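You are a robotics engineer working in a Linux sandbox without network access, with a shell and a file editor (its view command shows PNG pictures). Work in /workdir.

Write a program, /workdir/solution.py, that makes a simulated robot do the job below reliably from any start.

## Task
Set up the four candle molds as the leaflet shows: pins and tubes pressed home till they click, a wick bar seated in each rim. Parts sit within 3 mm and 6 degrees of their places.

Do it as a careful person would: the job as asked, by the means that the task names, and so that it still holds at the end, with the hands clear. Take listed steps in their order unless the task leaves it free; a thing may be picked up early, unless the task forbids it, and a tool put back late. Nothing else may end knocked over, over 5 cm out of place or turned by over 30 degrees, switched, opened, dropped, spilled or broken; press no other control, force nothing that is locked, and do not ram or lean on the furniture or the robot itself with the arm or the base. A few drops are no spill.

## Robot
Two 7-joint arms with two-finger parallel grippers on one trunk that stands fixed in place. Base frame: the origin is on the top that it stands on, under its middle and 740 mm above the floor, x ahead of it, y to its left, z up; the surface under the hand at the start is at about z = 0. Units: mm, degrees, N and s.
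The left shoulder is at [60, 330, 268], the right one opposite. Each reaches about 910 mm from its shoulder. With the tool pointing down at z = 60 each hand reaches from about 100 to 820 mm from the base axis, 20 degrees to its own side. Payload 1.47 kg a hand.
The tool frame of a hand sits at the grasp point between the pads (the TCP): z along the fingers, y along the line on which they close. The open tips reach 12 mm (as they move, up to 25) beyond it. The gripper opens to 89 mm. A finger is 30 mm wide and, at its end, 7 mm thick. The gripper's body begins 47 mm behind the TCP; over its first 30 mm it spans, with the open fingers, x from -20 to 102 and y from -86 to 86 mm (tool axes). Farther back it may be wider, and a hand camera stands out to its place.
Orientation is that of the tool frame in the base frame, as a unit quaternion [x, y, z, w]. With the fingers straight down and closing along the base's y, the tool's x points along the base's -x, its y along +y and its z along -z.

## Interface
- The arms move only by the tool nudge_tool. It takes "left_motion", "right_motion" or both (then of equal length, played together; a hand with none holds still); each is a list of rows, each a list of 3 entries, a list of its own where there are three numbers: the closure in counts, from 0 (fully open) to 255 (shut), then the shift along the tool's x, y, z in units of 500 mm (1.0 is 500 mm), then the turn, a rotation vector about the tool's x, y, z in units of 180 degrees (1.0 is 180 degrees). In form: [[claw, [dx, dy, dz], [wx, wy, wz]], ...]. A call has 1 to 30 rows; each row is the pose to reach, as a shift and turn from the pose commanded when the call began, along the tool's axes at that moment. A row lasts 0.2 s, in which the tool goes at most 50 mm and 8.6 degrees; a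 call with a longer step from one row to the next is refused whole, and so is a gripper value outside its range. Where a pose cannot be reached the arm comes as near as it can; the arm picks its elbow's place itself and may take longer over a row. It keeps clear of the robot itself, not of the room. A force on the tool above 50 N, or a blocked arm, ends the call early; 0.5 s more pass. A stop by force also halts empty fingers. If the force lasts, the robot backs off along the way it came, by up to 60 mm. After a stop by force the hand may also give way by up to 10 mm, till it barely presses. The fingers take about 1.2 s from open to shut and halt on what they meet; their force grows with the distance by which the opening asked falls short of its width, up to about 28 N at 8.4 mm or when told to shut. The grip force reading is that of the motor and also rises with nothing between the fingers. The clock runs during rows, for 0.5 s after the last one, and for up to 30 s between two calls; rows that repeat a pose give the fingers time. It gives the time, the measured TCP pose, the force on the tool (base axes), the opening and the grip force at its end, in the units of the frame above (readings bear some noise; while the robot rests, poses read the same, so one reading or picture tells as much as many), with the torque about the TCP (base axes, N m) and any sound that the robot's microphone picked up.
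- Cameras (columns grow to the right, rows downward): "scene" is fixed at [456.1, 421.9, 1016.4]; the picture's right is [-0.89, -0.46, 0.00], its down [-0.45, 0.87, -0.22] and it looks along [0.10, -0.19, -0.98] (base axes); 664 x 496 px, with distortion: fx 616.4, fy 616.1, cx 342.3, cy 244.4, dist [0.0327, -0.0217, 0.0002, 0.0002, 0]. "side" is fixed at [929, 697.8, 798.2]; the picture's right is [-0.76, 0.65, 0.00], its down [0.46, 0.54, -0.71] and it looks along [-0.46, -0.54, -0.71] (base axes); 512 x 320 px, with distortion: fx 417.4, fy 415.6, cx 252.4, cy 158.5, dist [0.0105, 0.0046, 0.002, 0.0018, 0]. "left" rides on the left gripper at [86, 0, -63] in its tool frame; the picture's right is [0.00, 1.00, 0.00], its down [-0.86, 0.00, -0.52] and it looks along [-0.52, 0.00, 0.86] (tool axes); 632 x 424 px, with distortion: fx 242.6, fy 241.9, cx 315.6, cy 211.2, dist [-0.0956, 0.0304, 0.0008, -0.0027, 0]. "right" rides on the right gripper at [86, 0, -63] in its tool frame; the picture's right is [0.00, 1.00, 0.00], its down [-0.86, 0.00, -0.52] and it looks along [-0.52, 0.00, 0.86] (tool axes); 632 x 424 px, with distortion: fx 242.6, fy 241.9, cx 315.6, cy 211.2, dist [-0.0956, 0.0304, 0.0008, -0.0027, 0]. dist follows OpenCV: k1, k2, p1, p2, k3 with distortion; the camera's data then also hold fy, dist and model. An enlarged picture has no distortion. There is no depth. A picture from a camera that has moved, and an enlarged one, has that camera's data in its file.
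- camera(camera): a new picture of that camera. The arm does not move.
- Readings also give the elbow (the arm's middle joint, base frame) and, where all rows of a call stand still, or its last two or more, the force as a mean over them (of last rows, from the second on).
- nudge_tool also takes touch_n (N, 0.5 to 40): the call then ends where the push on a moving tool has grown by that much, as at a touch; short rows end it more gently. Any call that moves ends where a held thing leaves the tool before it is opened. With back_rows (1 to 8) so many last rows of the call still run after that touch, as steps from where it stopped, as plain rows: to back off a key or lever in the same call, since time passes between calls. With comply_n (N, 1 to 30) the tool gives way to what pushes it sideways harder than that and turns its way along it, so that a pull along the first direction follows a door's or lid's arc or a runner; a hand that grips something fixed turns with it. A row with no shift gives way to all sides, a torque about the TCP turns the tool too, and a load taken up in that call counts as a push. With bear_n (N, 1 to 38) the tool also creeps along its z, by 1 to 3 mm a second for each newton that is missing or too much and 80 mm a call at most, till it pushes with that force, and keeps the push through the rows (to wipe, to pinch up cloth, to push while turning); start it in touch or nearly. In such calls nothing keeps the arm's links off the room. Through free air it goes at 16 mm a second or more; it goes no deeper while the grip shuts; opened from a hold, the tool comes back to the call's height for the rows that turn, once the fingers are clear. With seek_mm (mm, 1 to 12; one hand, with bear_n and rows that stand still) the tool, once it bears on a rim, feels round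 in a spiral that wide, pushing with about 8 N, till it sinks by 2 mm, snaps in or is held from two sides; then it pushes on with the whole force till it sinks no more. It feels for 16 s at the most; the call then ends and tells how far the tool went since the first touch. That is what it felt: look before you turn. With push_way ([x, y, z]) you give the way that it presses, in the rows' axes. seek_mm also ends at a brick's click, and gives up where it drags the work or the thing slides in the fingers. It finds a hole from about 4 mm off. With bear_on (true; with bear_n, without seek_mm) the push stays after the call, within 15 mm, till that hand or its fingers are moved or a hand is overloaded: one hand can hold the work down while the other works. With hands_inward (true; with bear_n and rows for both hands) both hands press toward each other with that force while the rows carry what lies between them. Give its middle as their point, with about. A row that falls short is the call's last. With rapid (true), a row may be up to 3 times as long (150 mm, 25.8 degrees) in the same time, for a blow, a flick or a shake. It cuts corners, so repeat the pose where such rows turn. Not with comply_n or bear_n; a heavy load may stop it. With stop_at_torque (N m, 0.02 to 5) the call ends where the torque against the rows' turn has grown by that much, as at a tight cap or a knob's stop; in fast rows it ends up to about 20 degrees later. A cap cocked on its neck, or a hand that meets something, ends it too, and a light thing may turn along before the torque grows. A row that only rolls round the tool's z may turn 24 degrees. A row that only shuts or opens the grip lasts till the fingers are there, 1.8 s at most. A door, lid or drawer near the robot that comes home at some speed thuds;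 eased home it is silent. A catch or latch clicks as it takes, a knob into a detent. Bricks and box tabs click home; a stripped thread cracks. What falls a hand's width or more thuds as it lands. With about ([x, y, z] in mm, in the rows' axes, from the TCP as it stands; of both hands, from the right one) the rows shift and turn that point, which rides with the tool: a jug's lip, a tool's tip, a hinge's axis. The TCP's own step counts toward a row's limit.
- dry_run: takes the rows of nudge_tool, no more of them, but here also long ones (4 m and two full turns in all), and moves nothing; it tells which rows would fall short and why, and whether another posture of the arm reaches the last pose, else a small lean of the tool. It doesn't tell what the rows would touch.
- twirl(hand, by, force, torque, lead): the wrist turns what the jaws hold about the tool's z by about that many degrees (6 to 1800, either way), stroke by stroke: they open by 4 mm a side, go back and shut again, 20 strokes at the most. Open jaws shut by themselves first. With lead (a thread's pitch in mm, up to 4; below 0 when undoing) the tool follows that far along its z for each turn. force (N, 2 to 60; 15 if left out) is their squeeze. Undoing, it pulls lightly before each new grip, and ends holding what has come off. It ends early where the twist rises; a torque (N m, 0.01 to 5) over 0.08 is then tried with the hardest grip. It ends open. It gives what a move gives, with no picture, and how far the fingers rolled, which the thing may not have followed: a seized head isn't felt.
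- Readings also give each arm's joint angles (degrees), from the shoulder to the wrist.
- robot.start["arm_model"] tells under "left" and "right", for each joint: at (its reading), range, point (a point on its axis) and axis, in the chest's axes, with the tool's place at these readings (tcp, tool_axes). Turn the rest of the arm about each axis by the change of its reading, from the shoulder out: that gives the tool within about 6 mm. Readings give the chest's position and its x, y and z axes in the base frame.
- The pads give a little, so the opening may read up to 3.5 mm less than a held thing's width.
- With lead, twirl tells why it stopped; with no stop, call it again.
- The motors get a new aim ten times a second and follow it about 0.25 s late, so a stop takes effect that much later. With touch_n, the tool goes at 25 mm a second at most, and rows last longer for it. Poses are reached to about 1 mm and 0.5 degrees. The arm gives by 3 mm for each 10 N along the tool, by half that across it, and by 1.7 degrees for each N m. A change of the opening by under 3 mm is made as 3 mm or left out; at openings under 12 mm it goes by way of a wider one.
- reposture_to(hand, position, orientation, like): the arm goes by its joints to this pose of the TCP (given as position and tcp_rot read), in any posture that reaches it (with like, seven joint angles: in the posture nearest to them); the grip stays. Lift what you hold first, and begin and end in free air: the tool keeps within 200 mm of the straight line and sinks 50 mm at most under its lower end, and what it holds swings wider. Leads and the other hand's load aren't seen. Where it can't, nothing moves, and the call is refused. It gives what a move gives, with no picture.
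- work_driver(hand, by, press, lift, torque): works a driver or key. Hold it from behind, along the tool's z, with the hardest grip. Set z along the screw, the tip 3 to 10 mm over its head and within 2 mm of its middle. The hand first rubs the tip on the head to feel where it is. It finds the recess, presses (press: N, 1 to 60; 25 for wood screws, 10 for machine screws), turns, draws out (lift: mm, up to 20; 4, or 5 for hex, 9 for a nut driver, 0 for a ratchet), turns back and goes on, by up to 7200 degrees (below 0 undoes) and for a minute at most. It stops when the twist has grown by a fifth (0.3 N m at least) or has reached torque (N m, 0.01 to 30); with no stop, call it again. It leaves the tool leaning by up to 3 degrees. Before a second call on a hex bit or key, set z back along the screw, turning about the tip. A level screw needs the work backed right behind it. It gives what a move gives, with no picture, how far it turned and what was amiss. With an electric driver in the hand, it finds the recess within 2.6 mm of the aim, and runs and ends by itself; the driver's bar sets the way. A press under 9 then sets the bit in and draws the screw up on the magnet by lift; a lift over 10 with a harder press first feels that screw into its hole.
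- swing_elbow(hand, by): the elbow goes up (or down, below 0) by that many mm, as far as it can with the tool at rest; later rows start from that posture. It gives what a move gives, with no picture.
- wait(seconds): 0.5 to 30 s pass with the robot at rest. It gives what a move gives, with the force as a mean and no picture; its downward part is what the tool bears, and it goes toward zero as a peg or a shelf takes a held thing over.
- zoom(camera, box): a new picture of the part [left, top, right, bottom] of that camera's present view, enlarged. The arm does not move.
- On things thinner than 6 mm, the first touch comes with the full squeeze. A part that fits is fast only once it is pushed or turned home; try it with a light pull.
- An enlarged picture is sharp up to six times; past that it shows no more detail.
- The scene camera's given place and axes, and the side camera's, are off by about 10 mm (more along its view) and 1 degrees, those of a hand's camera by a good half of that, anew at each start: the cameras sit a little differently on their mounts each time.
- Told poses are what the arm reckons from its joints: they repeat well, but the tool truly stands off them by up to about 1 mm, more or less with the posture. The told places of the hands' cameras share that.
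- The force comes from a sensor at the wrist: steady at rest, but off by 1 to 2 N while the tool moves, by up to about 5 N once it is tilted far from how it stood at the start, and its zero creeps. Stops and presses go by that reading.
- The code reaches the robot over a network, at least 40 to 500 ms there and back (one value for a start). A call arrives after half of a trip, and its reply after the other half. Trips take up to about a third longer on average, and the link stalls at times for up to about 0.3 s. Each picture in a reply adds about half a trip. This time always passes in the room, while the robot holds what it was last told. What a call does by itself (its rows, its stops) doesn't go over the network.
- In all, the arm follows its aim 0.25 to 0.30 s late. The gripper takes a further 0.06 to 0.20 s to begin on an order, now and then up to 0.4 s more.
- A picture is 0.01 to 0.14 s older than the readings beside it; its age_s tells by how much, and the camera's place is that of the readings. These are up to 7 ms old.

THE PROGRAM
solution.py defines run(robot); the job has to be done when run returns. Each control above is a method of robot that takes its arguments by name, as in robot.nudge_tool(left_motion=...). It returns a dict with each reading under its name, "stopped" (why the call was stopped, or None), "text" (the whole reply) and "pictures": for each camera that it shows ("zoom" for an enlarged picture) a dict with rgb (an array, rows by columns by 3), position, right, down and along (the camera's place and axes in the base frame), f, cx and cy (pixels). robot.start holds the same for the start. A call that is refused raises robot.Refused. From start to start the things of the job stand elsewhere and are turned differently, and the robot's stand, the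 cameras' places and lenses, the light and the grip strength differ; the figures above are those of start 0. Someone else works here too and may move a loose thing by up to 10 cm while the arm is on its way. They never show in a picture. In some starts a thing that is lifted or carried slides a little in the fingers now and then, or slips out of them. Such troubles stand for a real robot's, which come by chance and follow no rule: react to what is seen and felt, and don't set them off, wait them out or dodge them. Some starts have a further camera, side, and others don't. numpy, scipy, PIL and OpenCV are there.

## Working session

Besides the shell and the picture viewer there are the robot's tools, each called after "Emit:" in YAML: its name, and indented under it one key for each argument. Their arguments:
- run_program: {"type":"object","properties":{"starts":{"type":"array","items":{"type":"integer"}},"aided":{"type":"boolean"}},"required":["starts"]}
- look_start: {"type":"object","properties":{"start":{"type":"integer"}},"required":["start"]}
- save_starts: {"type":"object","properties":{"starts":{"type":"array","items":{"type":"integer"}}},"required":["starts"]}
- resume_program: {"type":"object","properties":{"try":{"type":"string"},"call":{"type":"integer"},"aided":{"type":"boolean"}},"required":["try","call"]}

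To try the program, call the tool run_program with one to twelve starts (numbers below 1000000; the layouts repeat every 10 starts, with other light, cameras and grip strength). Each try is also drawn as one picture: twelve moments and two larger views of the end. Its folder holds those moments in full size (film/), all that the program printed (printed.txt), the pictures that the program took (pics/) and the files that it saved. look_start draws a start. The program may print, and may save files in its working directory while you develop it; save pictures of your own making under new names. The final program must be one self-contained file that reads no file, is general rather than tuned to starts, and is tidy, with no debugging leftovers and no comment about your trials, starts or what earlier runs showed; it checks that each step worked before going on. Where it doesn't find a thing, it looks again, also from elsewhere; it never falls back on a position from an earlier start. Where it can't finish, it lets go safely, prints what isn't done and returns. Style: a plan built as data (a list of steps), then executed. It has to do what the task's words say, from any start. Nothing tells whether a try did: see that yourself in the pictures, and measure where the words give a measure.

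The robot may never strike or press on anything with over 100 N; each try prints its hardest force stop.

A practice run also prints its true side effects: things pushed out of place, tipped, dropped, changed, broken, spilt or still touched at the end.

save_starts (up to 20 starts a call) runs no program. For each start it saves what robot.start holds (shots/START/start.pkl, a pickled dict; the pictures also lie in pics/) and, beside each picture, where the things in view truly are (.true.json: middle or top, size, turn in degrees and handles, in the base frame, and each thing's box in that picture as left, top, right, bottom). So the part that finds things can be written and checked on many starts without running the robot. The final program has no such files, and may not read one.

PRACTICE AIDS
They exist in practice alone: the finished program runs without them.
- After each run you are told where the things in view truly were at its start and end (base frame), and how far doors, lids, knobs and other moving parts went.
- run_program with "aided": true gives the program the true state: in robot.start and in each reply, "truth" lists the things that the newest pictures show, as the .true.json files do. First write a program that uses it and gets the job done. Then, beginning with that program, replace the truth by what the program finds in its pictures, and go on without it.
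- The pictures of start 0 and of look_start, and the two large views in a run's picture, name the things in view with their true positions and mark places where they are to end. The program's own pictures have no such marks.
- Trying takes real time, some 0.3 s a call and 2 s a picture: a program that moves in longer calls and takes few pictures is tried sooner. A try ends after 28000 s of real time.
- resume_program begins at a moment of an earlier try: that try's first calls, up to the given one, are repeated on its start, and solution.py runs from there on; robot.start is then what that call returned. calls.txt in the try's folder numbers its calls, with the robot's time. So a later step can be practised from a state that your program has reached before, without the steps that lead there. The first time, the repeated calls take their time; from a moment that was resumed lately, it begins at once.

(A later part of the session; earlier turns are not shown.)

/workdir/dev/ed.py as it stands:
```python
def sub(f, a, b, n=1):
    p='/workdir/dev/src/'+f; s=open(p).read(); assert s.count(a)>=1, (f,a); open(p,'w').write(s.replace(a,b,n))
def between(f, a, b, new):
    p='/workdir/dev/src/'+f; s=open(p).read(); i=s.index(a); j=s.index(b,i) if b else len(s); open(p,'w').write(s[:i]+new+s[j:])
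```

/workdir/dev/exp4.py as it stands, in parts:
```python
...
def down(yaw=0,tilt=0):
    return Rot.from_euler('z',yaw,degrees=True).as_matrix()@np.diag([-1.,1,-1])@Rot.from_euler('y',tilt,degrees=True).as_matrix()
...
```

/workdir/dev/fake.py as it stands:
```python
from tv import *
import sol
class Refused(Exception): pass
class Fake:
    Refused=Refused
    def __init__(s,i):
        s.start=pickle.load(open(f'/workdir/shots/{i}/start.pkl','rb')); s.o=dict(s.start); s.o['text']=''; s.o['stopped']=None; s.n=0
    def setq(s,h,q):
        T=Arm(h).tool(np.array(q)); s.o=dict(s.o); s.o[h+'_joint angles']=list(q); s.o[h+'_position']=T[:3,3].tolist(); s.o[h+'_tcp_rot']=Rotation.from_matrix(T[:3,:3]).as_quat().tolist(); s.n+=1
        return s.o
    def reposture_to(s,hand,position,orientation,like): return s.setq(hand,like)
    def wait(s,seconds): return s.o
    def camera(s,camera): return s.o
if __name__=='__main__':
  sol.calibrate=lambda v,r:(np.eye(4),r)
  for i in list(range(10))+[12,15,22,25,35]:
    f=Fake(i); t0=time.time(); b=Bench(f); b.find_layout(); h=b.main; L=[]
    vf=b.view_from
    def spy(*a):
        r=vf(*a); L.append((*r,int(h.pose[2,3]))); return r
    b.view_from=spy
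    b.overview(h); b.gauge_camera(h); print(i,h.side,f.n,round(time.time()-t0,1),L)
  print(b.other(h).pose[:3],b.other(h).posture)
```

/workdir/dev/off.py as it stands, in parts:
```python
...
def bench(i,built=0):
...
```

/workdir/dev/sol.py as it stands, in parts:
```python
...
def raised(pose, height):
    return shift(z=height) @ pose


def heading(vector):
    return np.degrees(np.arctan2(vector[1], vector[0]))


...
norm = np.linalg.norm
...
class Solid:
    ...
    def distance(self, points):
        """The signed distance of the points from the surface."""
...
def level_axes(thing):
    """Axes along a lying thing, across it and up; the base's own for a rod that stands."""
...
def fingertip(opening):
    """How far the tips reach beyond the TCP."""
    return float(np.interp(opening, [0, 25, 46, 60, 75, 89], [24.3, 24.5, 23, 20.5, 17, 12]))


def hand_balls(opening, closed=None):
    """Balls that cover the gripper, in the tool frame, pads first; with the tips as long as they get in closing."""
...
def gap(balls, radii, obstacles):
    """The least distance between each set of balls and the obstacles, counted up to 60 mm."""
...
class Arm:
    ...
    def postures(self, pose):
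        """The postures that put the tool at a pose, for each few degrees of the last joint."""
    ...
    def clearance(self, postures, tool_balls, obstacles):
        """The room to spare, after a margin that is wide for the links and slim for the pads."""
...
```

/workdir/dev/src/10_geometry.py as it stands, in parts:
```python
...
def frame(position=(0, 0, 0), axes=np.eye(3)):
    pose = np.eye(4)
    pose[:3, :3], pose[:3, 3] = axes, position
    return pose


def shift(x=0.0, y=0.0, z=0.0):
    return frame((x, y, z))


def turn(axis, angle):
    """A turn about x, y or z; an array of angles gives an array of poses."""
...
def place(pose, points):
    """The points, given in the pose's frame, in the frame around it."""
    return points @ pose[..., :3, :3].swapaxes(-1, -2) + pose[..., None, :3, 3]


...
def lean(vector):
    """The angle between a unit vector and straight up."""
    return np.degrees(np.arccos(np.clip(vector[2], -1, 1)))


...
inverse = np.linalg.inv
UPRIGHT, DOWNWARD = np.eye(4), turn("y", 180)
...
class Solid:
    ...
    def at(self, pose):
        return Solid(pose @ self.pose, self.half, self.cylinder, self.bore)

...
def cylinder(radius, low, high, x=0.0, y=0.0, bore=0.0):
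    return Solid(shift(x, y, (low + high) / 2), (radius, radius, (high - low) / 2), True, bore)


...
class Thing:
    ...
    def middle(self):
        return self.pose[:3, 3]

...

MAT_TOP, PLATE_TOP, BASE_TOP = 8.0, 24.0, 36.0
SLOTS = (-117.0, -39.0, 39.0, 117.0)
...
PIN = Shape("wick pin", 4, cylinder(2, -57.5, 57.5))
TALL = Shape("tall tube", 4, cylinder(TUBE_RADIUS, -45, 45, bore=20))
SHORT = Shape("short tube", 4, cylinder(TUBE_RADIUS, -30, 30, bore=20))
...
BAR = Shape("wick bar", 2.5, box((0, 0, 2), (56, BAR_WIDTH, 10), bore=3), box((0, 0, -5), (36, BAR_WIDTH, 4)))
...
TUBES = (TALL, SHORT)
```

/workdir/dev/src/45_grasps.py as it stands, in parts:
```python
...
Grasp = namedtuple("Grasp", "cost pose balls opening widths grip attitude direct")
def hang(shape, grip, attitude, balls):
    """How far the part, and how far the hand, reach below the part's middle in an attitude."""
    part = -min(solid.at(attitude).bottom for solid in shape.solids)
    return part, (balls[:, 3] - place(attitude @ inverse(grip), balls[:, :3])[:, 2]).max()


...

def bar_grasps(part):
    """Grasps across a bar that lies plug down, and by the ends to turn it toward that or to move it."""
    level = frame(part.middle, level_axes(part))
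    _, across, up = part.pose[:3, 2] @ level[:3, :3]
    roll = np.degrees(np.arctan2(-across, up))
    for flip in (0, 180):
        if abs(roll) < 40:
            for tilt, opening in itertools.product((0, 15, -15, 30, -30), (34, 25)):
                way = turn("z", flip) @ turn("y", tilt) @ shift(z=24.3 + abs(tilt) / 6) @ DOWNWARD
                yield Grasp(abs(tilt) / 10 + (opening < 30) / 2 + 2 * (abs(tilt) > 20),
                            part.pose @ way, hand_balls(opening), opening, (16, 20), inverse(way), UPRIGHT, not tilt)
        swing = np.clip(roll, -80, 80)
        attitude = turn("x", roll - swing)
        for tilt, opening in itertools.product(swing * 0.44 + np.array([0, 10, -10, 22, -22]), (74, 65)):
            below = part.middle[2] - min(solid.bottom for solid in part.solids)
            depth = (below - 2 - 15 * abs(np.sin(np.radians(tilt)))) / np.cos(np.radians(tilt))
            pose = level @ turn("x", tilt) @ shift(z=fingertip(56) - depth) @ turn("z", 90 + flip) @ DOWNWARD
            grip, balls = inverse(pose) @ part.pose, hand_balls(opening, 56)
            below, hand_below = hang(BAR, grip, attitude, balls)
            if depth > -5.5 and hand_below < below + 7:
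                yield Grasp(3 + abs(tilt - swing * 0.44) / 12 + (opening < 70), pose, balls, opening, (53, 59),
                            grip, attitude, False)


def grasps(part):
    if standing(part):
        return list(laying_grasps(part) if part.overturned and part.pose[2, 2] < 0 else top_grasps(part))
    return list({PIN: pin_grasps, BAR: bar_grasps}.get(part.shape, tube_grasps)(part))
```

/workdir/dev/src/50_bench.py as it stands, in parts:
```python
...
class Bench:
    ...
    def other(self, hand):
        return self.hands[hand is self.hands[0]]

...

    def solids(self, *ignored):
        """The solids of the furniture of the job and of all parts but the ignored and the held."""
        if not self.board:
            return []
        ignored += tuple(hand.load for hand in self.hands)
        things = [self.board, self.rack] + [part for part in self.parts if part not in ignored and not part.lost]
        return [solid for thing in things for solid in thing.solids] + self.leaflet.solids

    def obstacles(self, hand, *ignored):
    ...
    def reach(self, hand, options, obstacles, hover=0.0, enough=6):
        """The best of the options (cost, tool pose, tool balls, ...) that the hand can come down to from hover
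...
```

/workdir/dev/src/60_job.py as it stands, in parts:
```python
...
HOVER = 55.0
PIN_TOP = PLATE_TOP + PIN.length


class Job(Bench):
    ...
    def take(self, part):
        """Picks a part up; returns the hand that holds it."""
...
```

View /workdir/dev/a.png

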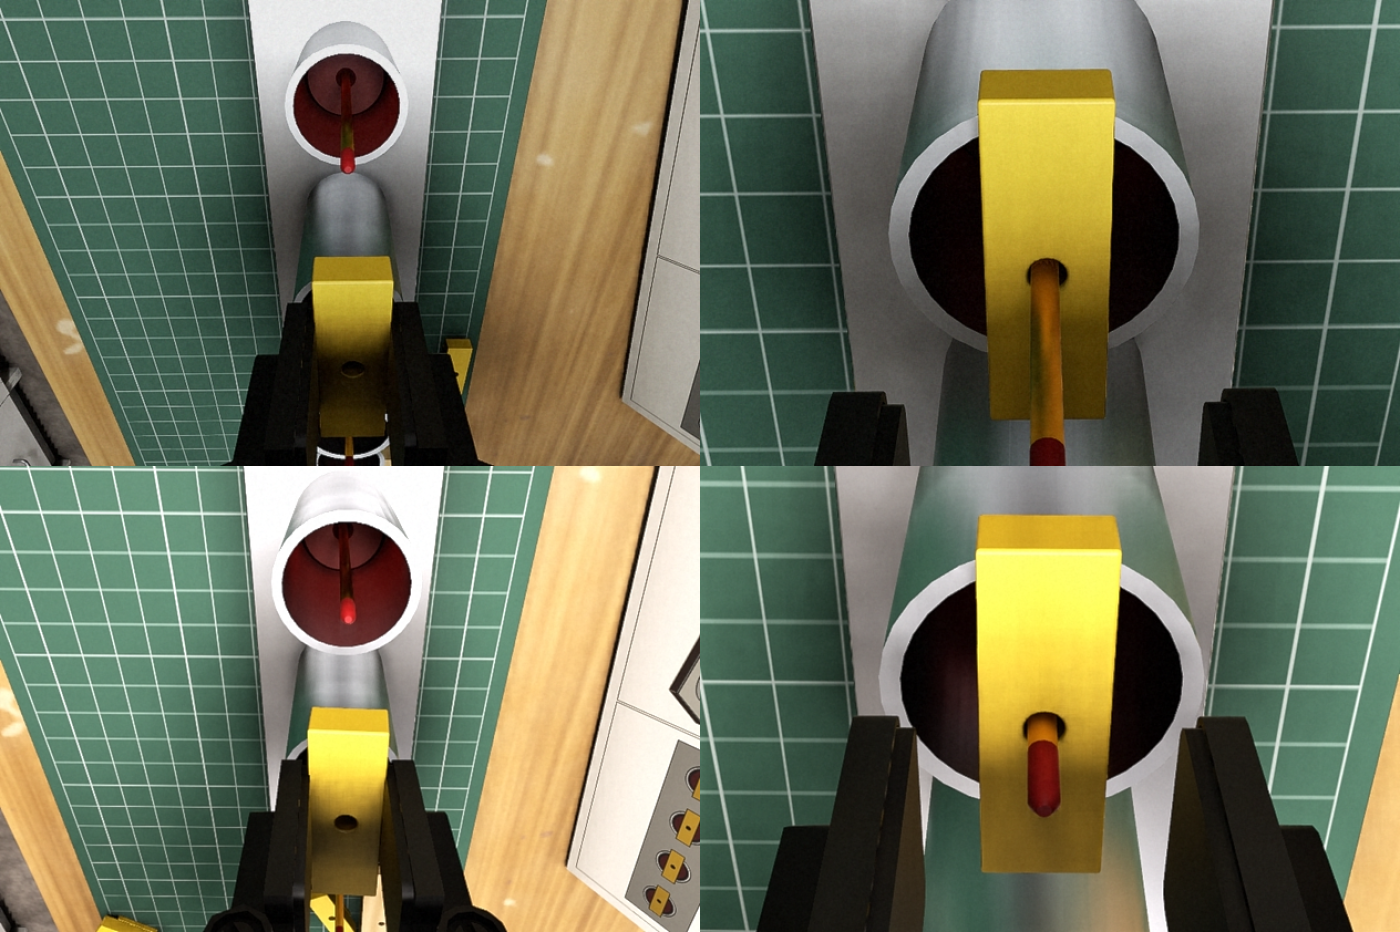

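```bash
cd /workdir/dev && python - <<'E'
from ed import *
between('45_grasps.py','def bar_grasps','def grasps(part)','''def side_grasps(part):
    """Grasps across a bar that lies plug down. Those that are rolled against it make it follow the pads."""
    for flip, tilt, roll, along, height, opening in itertools.product(
            (0, 180), (0, 15, -15, 30, -30), (0, 18, -18), (0, 16, -16), (0, 2.5), (34, 25)):
        way = turn("z", flip) @ shift(along) @ turn("y", tilt) @ shift(z=24.3 + height + abs(tilt) / 6) @ DOWNWARD
        direct = not (tilt or roll or along)
        cost = (0 if direct else 2) + abs(tilt) / 20 + abs(roll) / 6 + abs(along) / 20 + height / 2 + (opening < 30)
        yield Grasp(cost, part.pose @ turn("x", roll) @ way, hand_balls(opening), opening, (16, 20), inverse(way),
                    UPRIGHT, direct)


def bar_grasps(part):
    """Grasps on a bar: across it, and by the ends to turn it plug down or to get it out of a tight place."""
    level = frame(part.middle, level_axes(part))
    _, across, up = part.pose[:3, 2] @ level[:3, :3]
    roll = np.degrees(np.arctan2(-across, up))
    if abs(roll) < 40:
        yield from side_grasps(part)
    swing = np.clip(roll, -80, 80)
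    attitude, height = turn("x", roll - swing), part.middle[2] - min(solid.bottom for solid in part.solids)
    for flip, slant, aside, spare, opening in itertools.product(
            (0, 180), (0, 10, -10, 22, -22, 35, -35), (0, 8, -8, 12, -12), (2.5, 5, 8), (74, 65)):
        tilt = np.radians(swing * 0.44 + slant)
        depth = (height - spare - 15 * abs(np.sin(tilt)) + aside * np.sin(tilt)) / np.cos(tilt)
        pose = (level @ turn("x", np.degrees(tilt)) @ shift(0, aside, fingertip(56) - depth)
                @ turn("z", 90 + flip) @ DOWNWARD)
        grip, balls = inverse(pose) @ part.pose, hand_balls(opening, 56)
        below, hand_below = hang(BAR, grip, attitude, balls)
        if depth > -4.5 and hand_below < below + 7:
            yield Grasp(3 + abs(slant) / 12 + abs(aside) / 10 + spare / 5 + (opening < 70), pose, balls, opening,
                        (53, 59), grip, attitude, False)


''')
sub('50_bench.py','''    def solids(self, *ignored):''','''    def molds(self):
        """The room that the finished molds take."""
        return [solid.at(self.rack.pose) for u, tube in zip(SLOTS, (SHORT, TALL, TALL, SHORT))
                for solid in (cylinder(28, 0, PLATE_TOP + tube.length + 10, u), cylinder(4, 0, PIN_TOP, u))]

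    def solids(self, *ignored):''')
sub('60_job.py','PIN_TOP = PLATE_TOP + PIN.length\n','')
sub('10_geometry.py','MAT_TOP, PLATE_TOP, BASE_TOP = 8.0, 24.0, 36.0','MAT_TOP, PLATE_TOP, BASE_TOP, PIN_TOP = 8.0, 24.0, 36.0, 139.0')
E
cd .. && sh dev/build.sh && cd dev && cat > t10.py <<'E'
from off import *
def tell(j,p,ob,hands):
    for h in hands:
        c=j.reach(h,grasps(p),j.obstacles(h)+ob,HOVER)
        if c: return f"{h.side[0] if h is not j.main else ''} c{c[0].cost:.1f} w{c[0].widths[0]} tilt{lean(-c[0].pose[:3,2]):.0f}"
    return 'NONE'
for i in map(int,sys.argv[2:] or range(10)):
    J=[bench(i,b) for b in (0,1,3)]
    for k,p in enumerate(J[0].parts):
        if p.shape in ((BAR,) if sys.argv[1]=='b' else TUBES):
            t0=time.time(); o=[tell(j,j.parts[k],[],(j.main,j.other(j.main))) for j in J[:3 if p.shape is BAR else 2]]
            j=J[2 if p.shape is BAR else 1]; o.append(tell(j,j.parts[k],j.molds(),(j.main,)))
            if any(not x.startswith(' c0') for x in o[-2:]): print(i,p.shape.name,p.middle,f"t{lean(p.pose[:3,2]):.0f}",o,f'{time.time()-t0:.0f}s')
E
python t10.py b & python t10.py t > t10.out; wait; cat t10.out
```

```text
0 wick bar [247. 325.  15.] t0 [' c2.8 w16 tilt15', ' c2.8 w16 tilt15', ' c2.8 w16 tilt15', ' c2.8 w16 tilt15'] 1s
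0 wick bar [410.5 372.9   8.5] t85 [' c3.5 w53 tilt35', ' c3.5 w53 tilt35', ' c3.5 w53 tilt35', ' c3.5 w53 tilt35'] 1s
0 wick bar [283. 155.  15.] t0 [' c5.3 w16 tilt30', ' c5.3 w16 tilt30', ' c5.3 w16 tilt30', ' c5.3 w16 tilt30'] 2s
1 wick bar [256.6 -24.4  10.4] t73 [' c4.3 w53 tilt22', ' c4.3 w53 tilt22', ' c4.3 w53 tilt22', ' c4.3 w53 tilt22'] 1s
2 wick bar [ 544. -284.   15.] t0 [' c0.0 w16 tilt0', ' c0.0 w16 tilt0', ' c2.8 w16 tilt15', ' c3.8 w16 tilt15'] 1s
3 wick bar [ 433. -262.   15.] t0 [' c0.0 w16 tilt0', ' c0.0 w16 tilt0', ' c3.5 w53 tilt0', ' c3.5 w53 tilt0'] 1s
3 wick bar [385. -98.  15.] t0 [' c4.3 w53 tilt0', ' c3.5 w53 tilt0', ' c3.5 w53 tilt0', ' c3.5 w53 tilt0'] 1s
5 wick bar [ 591. -184.   15.] t0 [' c0.0 w16 tilt0', ' c0.0 w16 tilt0', ' c0.0 w16 tilt0', ' c2.8 w16 tilt0'] 1s
6 wick bar [249. 144.  15.] t0 [' c5.1 w53 tilt10', ' c4.3 w53 tilt0', ' c4.3 w53 tilt0', ' c4.3 w53 tilt0'] 2s
6 wick bar [152.3 247.2   8.9] t6 [' c5.8 w53 tilt23', ' c5.8 w53 tilt23', ' c5.8 w53 tilt23', ' c5.8 w53 tilt23'] 5s
6 wick bar [500.  78.  15.] t0 [' c1.0 w16 tilt0', ' c2.8 w16 tilt15', ' c3.5 w16 tilt15', ' c4.8 w53 tilt10'] 1s
9 wick bar [570.  94.   7.] t0 [' c1.2 w16 tilt0', ' c1.2 w16 tilt0', ' c1.2 w16 tilt0', ' c1.2 w16 tilt0'] 1s
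9 wick bar [346.  -1.  15.] t0 [' c5.1 w53 tilt10', ' c4.7 w53 tilt0', ' c4.7 w53 tilt0', ' c4.7 w53 tilt0'] 2s
9 wick bar [ 518.3 -323.2   10.7] t33 [' c5.4 w53 tilt6', ' c5.4 w53 tilt6', ' c5.4 w53 tilt6', ' c5.4 w53 tilt6'] 2s
1 tall tube [ 711. -565.   31.] t90 [' c2.9 w43 tilt44', ' c2.9 w43 tilt44', ' c2.9 w43 tilt44'] 3s
1 tall tube [ 646. -498.   31.] t90 [' c0.5 w43 tilt44', ' c1.0 w43 tilt36', ' c1.0 w43 tilt36'] 1s
1 short tube [ 851. -378.   31.] t90 [' c1.9 w43 tilt52', ' c1.9 w43 tilt52', ' c1.9 w43 tilt52'] 1s
2 short tube [ 573. -495.   31.] t90 [' c3.3 w43 tilt20', ' c3.9 w43 tilt28', ' c3.9 w43 tilt28'] 4s
2 tall tube [ 648. -419.   31.] t90 [' c0.0 w43 tilt52', ' c1.0 w43 tilt36', ' c1.0 w43 tilt36'] 1s
3 tall tube [ 919. -318.   28.] t90 [' c0.5 w43 tilt44', ' c2.0 w43 tilt36', ' c2.0 w43 tilt36'] 1s
4 short tube [ 702. -414.   31.] t90 [' c1.0 w43 tilt36', ' c1.0 w43 tilt36', ' c1.5 w43 tilt28'] 1s
5 short tube [ 857. -451.   31.] t90 [' c6.0 w43 tilt52', ' c6.8 w43 tilt44', ' c6.8 w43 tilt44'] 3s
5 short tube [ 915. -365.   31.] t90 ['NONE', 'NONE', 'NONE'] 9s
6 short tube [902. 149.  31.] t90 [' c1.2 w43 tilt52', ' c1.2 w43 tilt52', ' c1.2 w43 tilt52'] 1s
7 short tube [ 930. -372.   31.] t90 [' c6.0 w43 tilt52', ' c7.2 w43 tilt54', ' c7.2 w43 tilt54'] 4s
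7 tall tube [ 761. -575.   31.] t90 [' c4.5 w43 tilt67', ' c4.5 w43 tilt67', ' c4.5 w43 tilt67'] 5s
8 short tube [ 733. -506.   31.] t90 [' c1.2 w43 tilt52', ' c1.2 w43 tilt52', ' c1.2 w43 tilt52'] 1s
8 tall tube [ 851. -427.   31.] t90 [' c1.2 w43 tilt52', ' c1.2 w43 tilt52', ' c1.2 w43 tilt52'] 1s
8 tall tube [ 938. -335.   31.] t90 [' c2.0 w43 tilt52', ' c2.0 w43 tilt52', ' c2.0 w43 tilt52'] 1s
8 short tube [ 742. -231.   31.] t90 [' c0.0 w43 tilt52', ' c1.8 w43 tilt28', ' c6.0 w43 tilt52'] 3s
9 tall tube [ 604.2 -400.1   31.4] t81 [' c0.0 w43 tilt43', ' c1.0 w43 tilt27', ' c2.2 w43 tilt27'] 2s
9 tall tube [ 837. -229.   31.] t90 [' c2.0 w43 tilt20', ' c2.0 w43 tilt20', ' c2.0 w43 tilt20'] 2s
9 short tube [ 933.5 -399.7   29.6] t102 [' c1.4 w43 tilt48', ' c1.8 w43 tilt48', ' c1.8 w43 tilt48'] 1s
```

```bash
cd /workdir/dev && cat > t12.py <<'E'
from off import *
j=bench(5,2); h=j.main
p=min(j.parts,key=lambda p:norm(p.middle-(915,-365,31))); q=min(j.parts,key=lambda p:norm(p.middle-(857,-451,31)))
print(heading(p.pose[:3,2]),heading(p.middle-h.arm.shoulder))
for gone in (0,1):
    ob=j.obstacles(h,q) if gone else j.obstacles(h)
    n=[0]*4
    for g in grasps(p):
        n[0]+=1; Q=h.arm.postures(g.pose)
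        if not len(Q): continue
        n[1]+=1; gp=gap(place(g.pose,g.balls[:,:3]),g.balls[:,3],ob)
        if gp<1: continue
        n[2]+=1; room=h.arm.clearance(Q,g.balls,ob).max(); up=len(h.arm.postures(raised(g.pose,55)))
        if n[2]<14: print(round(g.cost,1),round(lean(-g.pose[:3,2])),round(heading(g.pose[:3,2])),len(Q),round(gp,1),round(room,1),up)
    print(n, j.reach(h,grasps(p),ob,HOVER) is not None)
# how far can tool reach by tilt
for tilt in (30,44,52,60,66,75):
  for flip in (0,180):
    for r in range(760,1000,5):
        P=shift(60+r,-330,38)@turn('y',-tilt)@DOWNWARD@turn('z',flip)
        if not len(h.arm.postures(P)): break
    print(tilt,flip,r,end=' | ')
E
python t12.py
```

```text
101.00000000000001 -2.3441324740698417
6.0 52 -29 49 3.7 -9.9 53
7.2 54 -40 4 2.1 -36.3 40
7.2 54 -25 64 2.1 -12.9 65
7.2 54 0 69 1.5 -27.4 71
6.3 52 -29 50 3.6 -7.5 58
7.6 54 -40 16 2.1 -29.7 41
7.6 54 -25 60 2.1 -11.2 65
7.6 54 0 70 2.1 -26.2 72
6.3 52 36 7 1.7 -56.0 36
7.6 54 -25 61 2.1 -13.9 62
10.5 44 -29 34 4.3 -25.8 42
10.5 44 11 44 3.2 -28.3 52
11.8 46 -29 38 2.5 -19.8 44
[3510, 259, 49, 0] False
6.0 52 -29 49 6.2 -9.9 53
6.0 52 -14 67 6.2 -23.4 71
6.0 52 11 71 6.2 -29.2 73
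7.2 54 -40 4 2.1 -36.3 40
7.2 54 -25 64 2.1 -12.9 65
7.2 54 0 69 1.5 -27.4 71
6.3 52 -29 50 3.6 -7.5 58
6.3 52 -14 72 2.3 -22.1 72
6.3 52 11 74 6.2 -30.8 76
7.6 54 -40 16 2.1 -29.7 41
7.6 54 -25 60 2.1 -11.2 65
7.6 54 0 70 2.1 -26.2 72
6.3 52 -29 54 2.3 -11.3 53
[3510, 259, 84, 0] False
30 0 835 | 30 180 840 | 44 0 870 | 44 180 870 | 52 0 875 | 52 180 880 | 60 0 880 | 60 180 880 | 66 0 875 | 66 180 875 | 75 0 865 | 75 180 865 | 
```

```bash
cd /workdir/dev && cat > t12.py <<'E'
from off import *
j=bench(5,2); h=j.main
p=min(j.parts,key=lambda p:norm(p.middle-(915,-365,31))); q=min(j.parts,key=lambda p:norm(p.middle-(857,-451,31)))
ob=j.obstacles(h)
level=frame(p.middle,level_axes(p)); B=hand_balls(88,46)
for skew in (-90,90,65,-65,115,-115):
  for tilt,flip in ((30,0),(36,0),(44,0),(52,0),(28,180),(36,180),(44,180)):
    for back in (13,24):
        pose=level@turn('z',skew)@turn('y',tilt)@DOWNWARD@turn('z',flip)@shift(z=-back)
        Q=h.arm.postures(pose)
        if not len(Q): continue
        room=h.arm.clearance(Q,B,ob); k=room.argmax(); b,r=h.arm.balls(Q[k],B)
        D=np.array([s.distance(b)-r for s in ob]); D[:,:4]=99; D[:,26:38]+=10; o,bi=np.unravel_index(D.argmin(),D.shape)
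        print(skew,tilt,flip,back,len(Q),'room',room[k].round(1),Q[k].round(),'ball',bi,b[bi],'ob',o,ob[o].half)
E
python t12.py
```

```text
90 36 0 24 35 room -25.9 [ -6.  76.   5.  40.   9.  30. -24.] ball 8 [ 201.1 -334.5  302.7] ob 26 [215.    6.5 154. ]
90 44 0 13 44 room -28.3 [ 19.  94. -79.  43. 118.  46. -51.] ball 20 [ 669.2 -387.9  155. ] ob 24 [ 2.   2.  57.5]
90 44 0 24 53 room -16.4 [ 23.  92. -77.  50. 118.  48. -54.] ball 20 [ 661.8 -384.5  163.9] ob 24 [ 2.   2.  57.5]
90 52 0 13 71 room -29.2 [ -8.  74.  15.  53.  36.   4. -57.] ball 20 [ 654.7 -381.2  122. ] ob 23 [23. 23. 45.]
90 52 0 24 84 room -25.4 [-153. -111.   73.   60.  155.   55.  -51.] ball 19 [ 597.  -368.   121.3] ob 23 [23. 23. 45.]
90 36 180 24 24 room -25.9 [ -6.  76.   5.  40.   9.  30. 156.] ball 8 [ 201.1 -334.5  302.7] ob 26 [215.    6.5 154. ]
90 44 180 13 30 room -28.3 [ 19.  94. -79.  43. 118.  46. 129.] ball 20 [ 669.2 -387.9  155. ] ob 24 [ 2.   2.  57.5]
90 44 180 24 37 room -16.4 [ 23.  92. -77.  50. 118.  48. 126.] ball 20 [ 661.8 -384.5  163.9] ob 24 [ 2.   2.  57.5]
65 36 0 13 8 room -42.3 [  -9.  106.  142.   26. -158.   62.   24.] ball 9 [ 245.7 -358.2  215.7] ob 26 [215.    6.5 154. ]
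65 36 0 24 36 room -26.5 [ 19.  96. -90.  35.  95.  49.  -3.] ball 8 [ 193.5 -274.4  253.5] ob 26 [215.    6.5 154. ]
65 44 0 13 44 room -20.5 [ 20.  86. -53.  44.  64.  24.  -6.] ball 8 [ 192.6 -271.1  277.2] ob 26 [215.    6.5 154. ]
65 44 0 24 53 room -10.0 [ 28.  96. -83.  49.  98.  37. -12.] ball 20 [ 663.4 -341.4  166.2] ob 22 [ 2.   2.  57.5]
65 52 0 13 67 room -23.4 [ -4.  75.  -1.  50. -60.   8.  66.] ball 8 [ 200.1 -329.9  306.7] ob 26 [215.    6.5 154. ]
65 52 0 24 76 room -14.8 [ -4.  71.  -1.  54. -66.   8.  72.] ball 8 [ 197.5 -330.3  315.2] ob 26 [215.    6.5 154. ]
65 36 180 13 8 room -42.3 [  -9.  106.  142.   26. -158.   62. -156.] ball 9 [ 245.7 -358.2  215.7] ob 26 [215.    6.5 154. ]
65 36 180 24 19 room -27.1 [  -6.   77.   13.   39.  -33.   32. -150.] ball 8 [ 201.4 -334.8  301.4] ob 26 [215.    6.5 154. ]
65 44 180 13 28 room -24.3 [  -5.   75.    7.   46.  -40.   18. -138.] ball 8 [ 200.6 -333.2  304.8] ob 26 [215.    6.5 154. ]
65 44 180 24 35 room -10.0 [ 28.  96. -83.  49.  98.  37. 168.] ball 20 [ 663.4 -341.4  166.2] ob 22 [ 2.   2.  57.5]
115 52 0 24 29 room -48.0 [ -8.  82.  -4.  32.  64.  42. -84.] ball 13 [ 343.9 -442.4  264. ] ob 26 [215.    6.5 154. ]
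```

```bash
cd /workdir/dev; ls; wc -l src/*.py; cat build.sh ed.py lg.sh exp.sh
```

```text
a.png
arm_ovl.py
ba0.py
base.py
build.sh
debug.py
e1.py
e2.py
e3.py
ed.py
exp.sh
exp3.py
exp4.py
fake.py
fitted.pkl
geo.py
kin.py
kin0.py
lf.py
lg.sh
mont.py
off.py
ov.py
ov0.png
ov12.png
ov18.png
ov6.png
ovl.py
reach.py
sol.py
src
src_v1
src_v2
t1.py
t10.out
t10.py
t11.py
t12.py
t2.py
t3.py
t4.py
t5.py
t6.py
t7.py
t8.py
t9.py
tv.py
vis0.py
  221 src/10_geometry.py
  208 src/20_vision.py
  212 src/25_finding.py
  206 src/30_arm.py
  166 src/40_hand.py
  126 src/45_grasps.py
  229 src/50_bench.py
  269 src/60_job.py
   27 src/90_run.py
 1664 total
cd /workdir; cat dev/src/*.py > dev/sol.py; cat dev/sol.py dev/debug.py > solution.py
def sub(f, a, b, n=1):
    p='/workdir/dev/src/'+f; s=open(p).read(); assert s.count(a)>=1, (f,a); open(p,'w').write(s.replace(a,b,n))
def between(f, a, b, new):
    p='/workdir/dev/src/'+f; s=open(p).read(); i=s.index(a); j=s.index(b,i) if b else len(s); open(p,'w').write(s[:i]+new+s[j:])
grep -v '^  \.' /workdir/runs/$1/log.txt | grep -v -E "${2:-^(claim|grasp|put|board)}" | sed -e 's/  */ /g' | cut -c1-${3:-150}
cd /workdir; (cat dev/src/[1-8]*.py; cat dev/$1; cat dev/debug.py) > solution.py
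```

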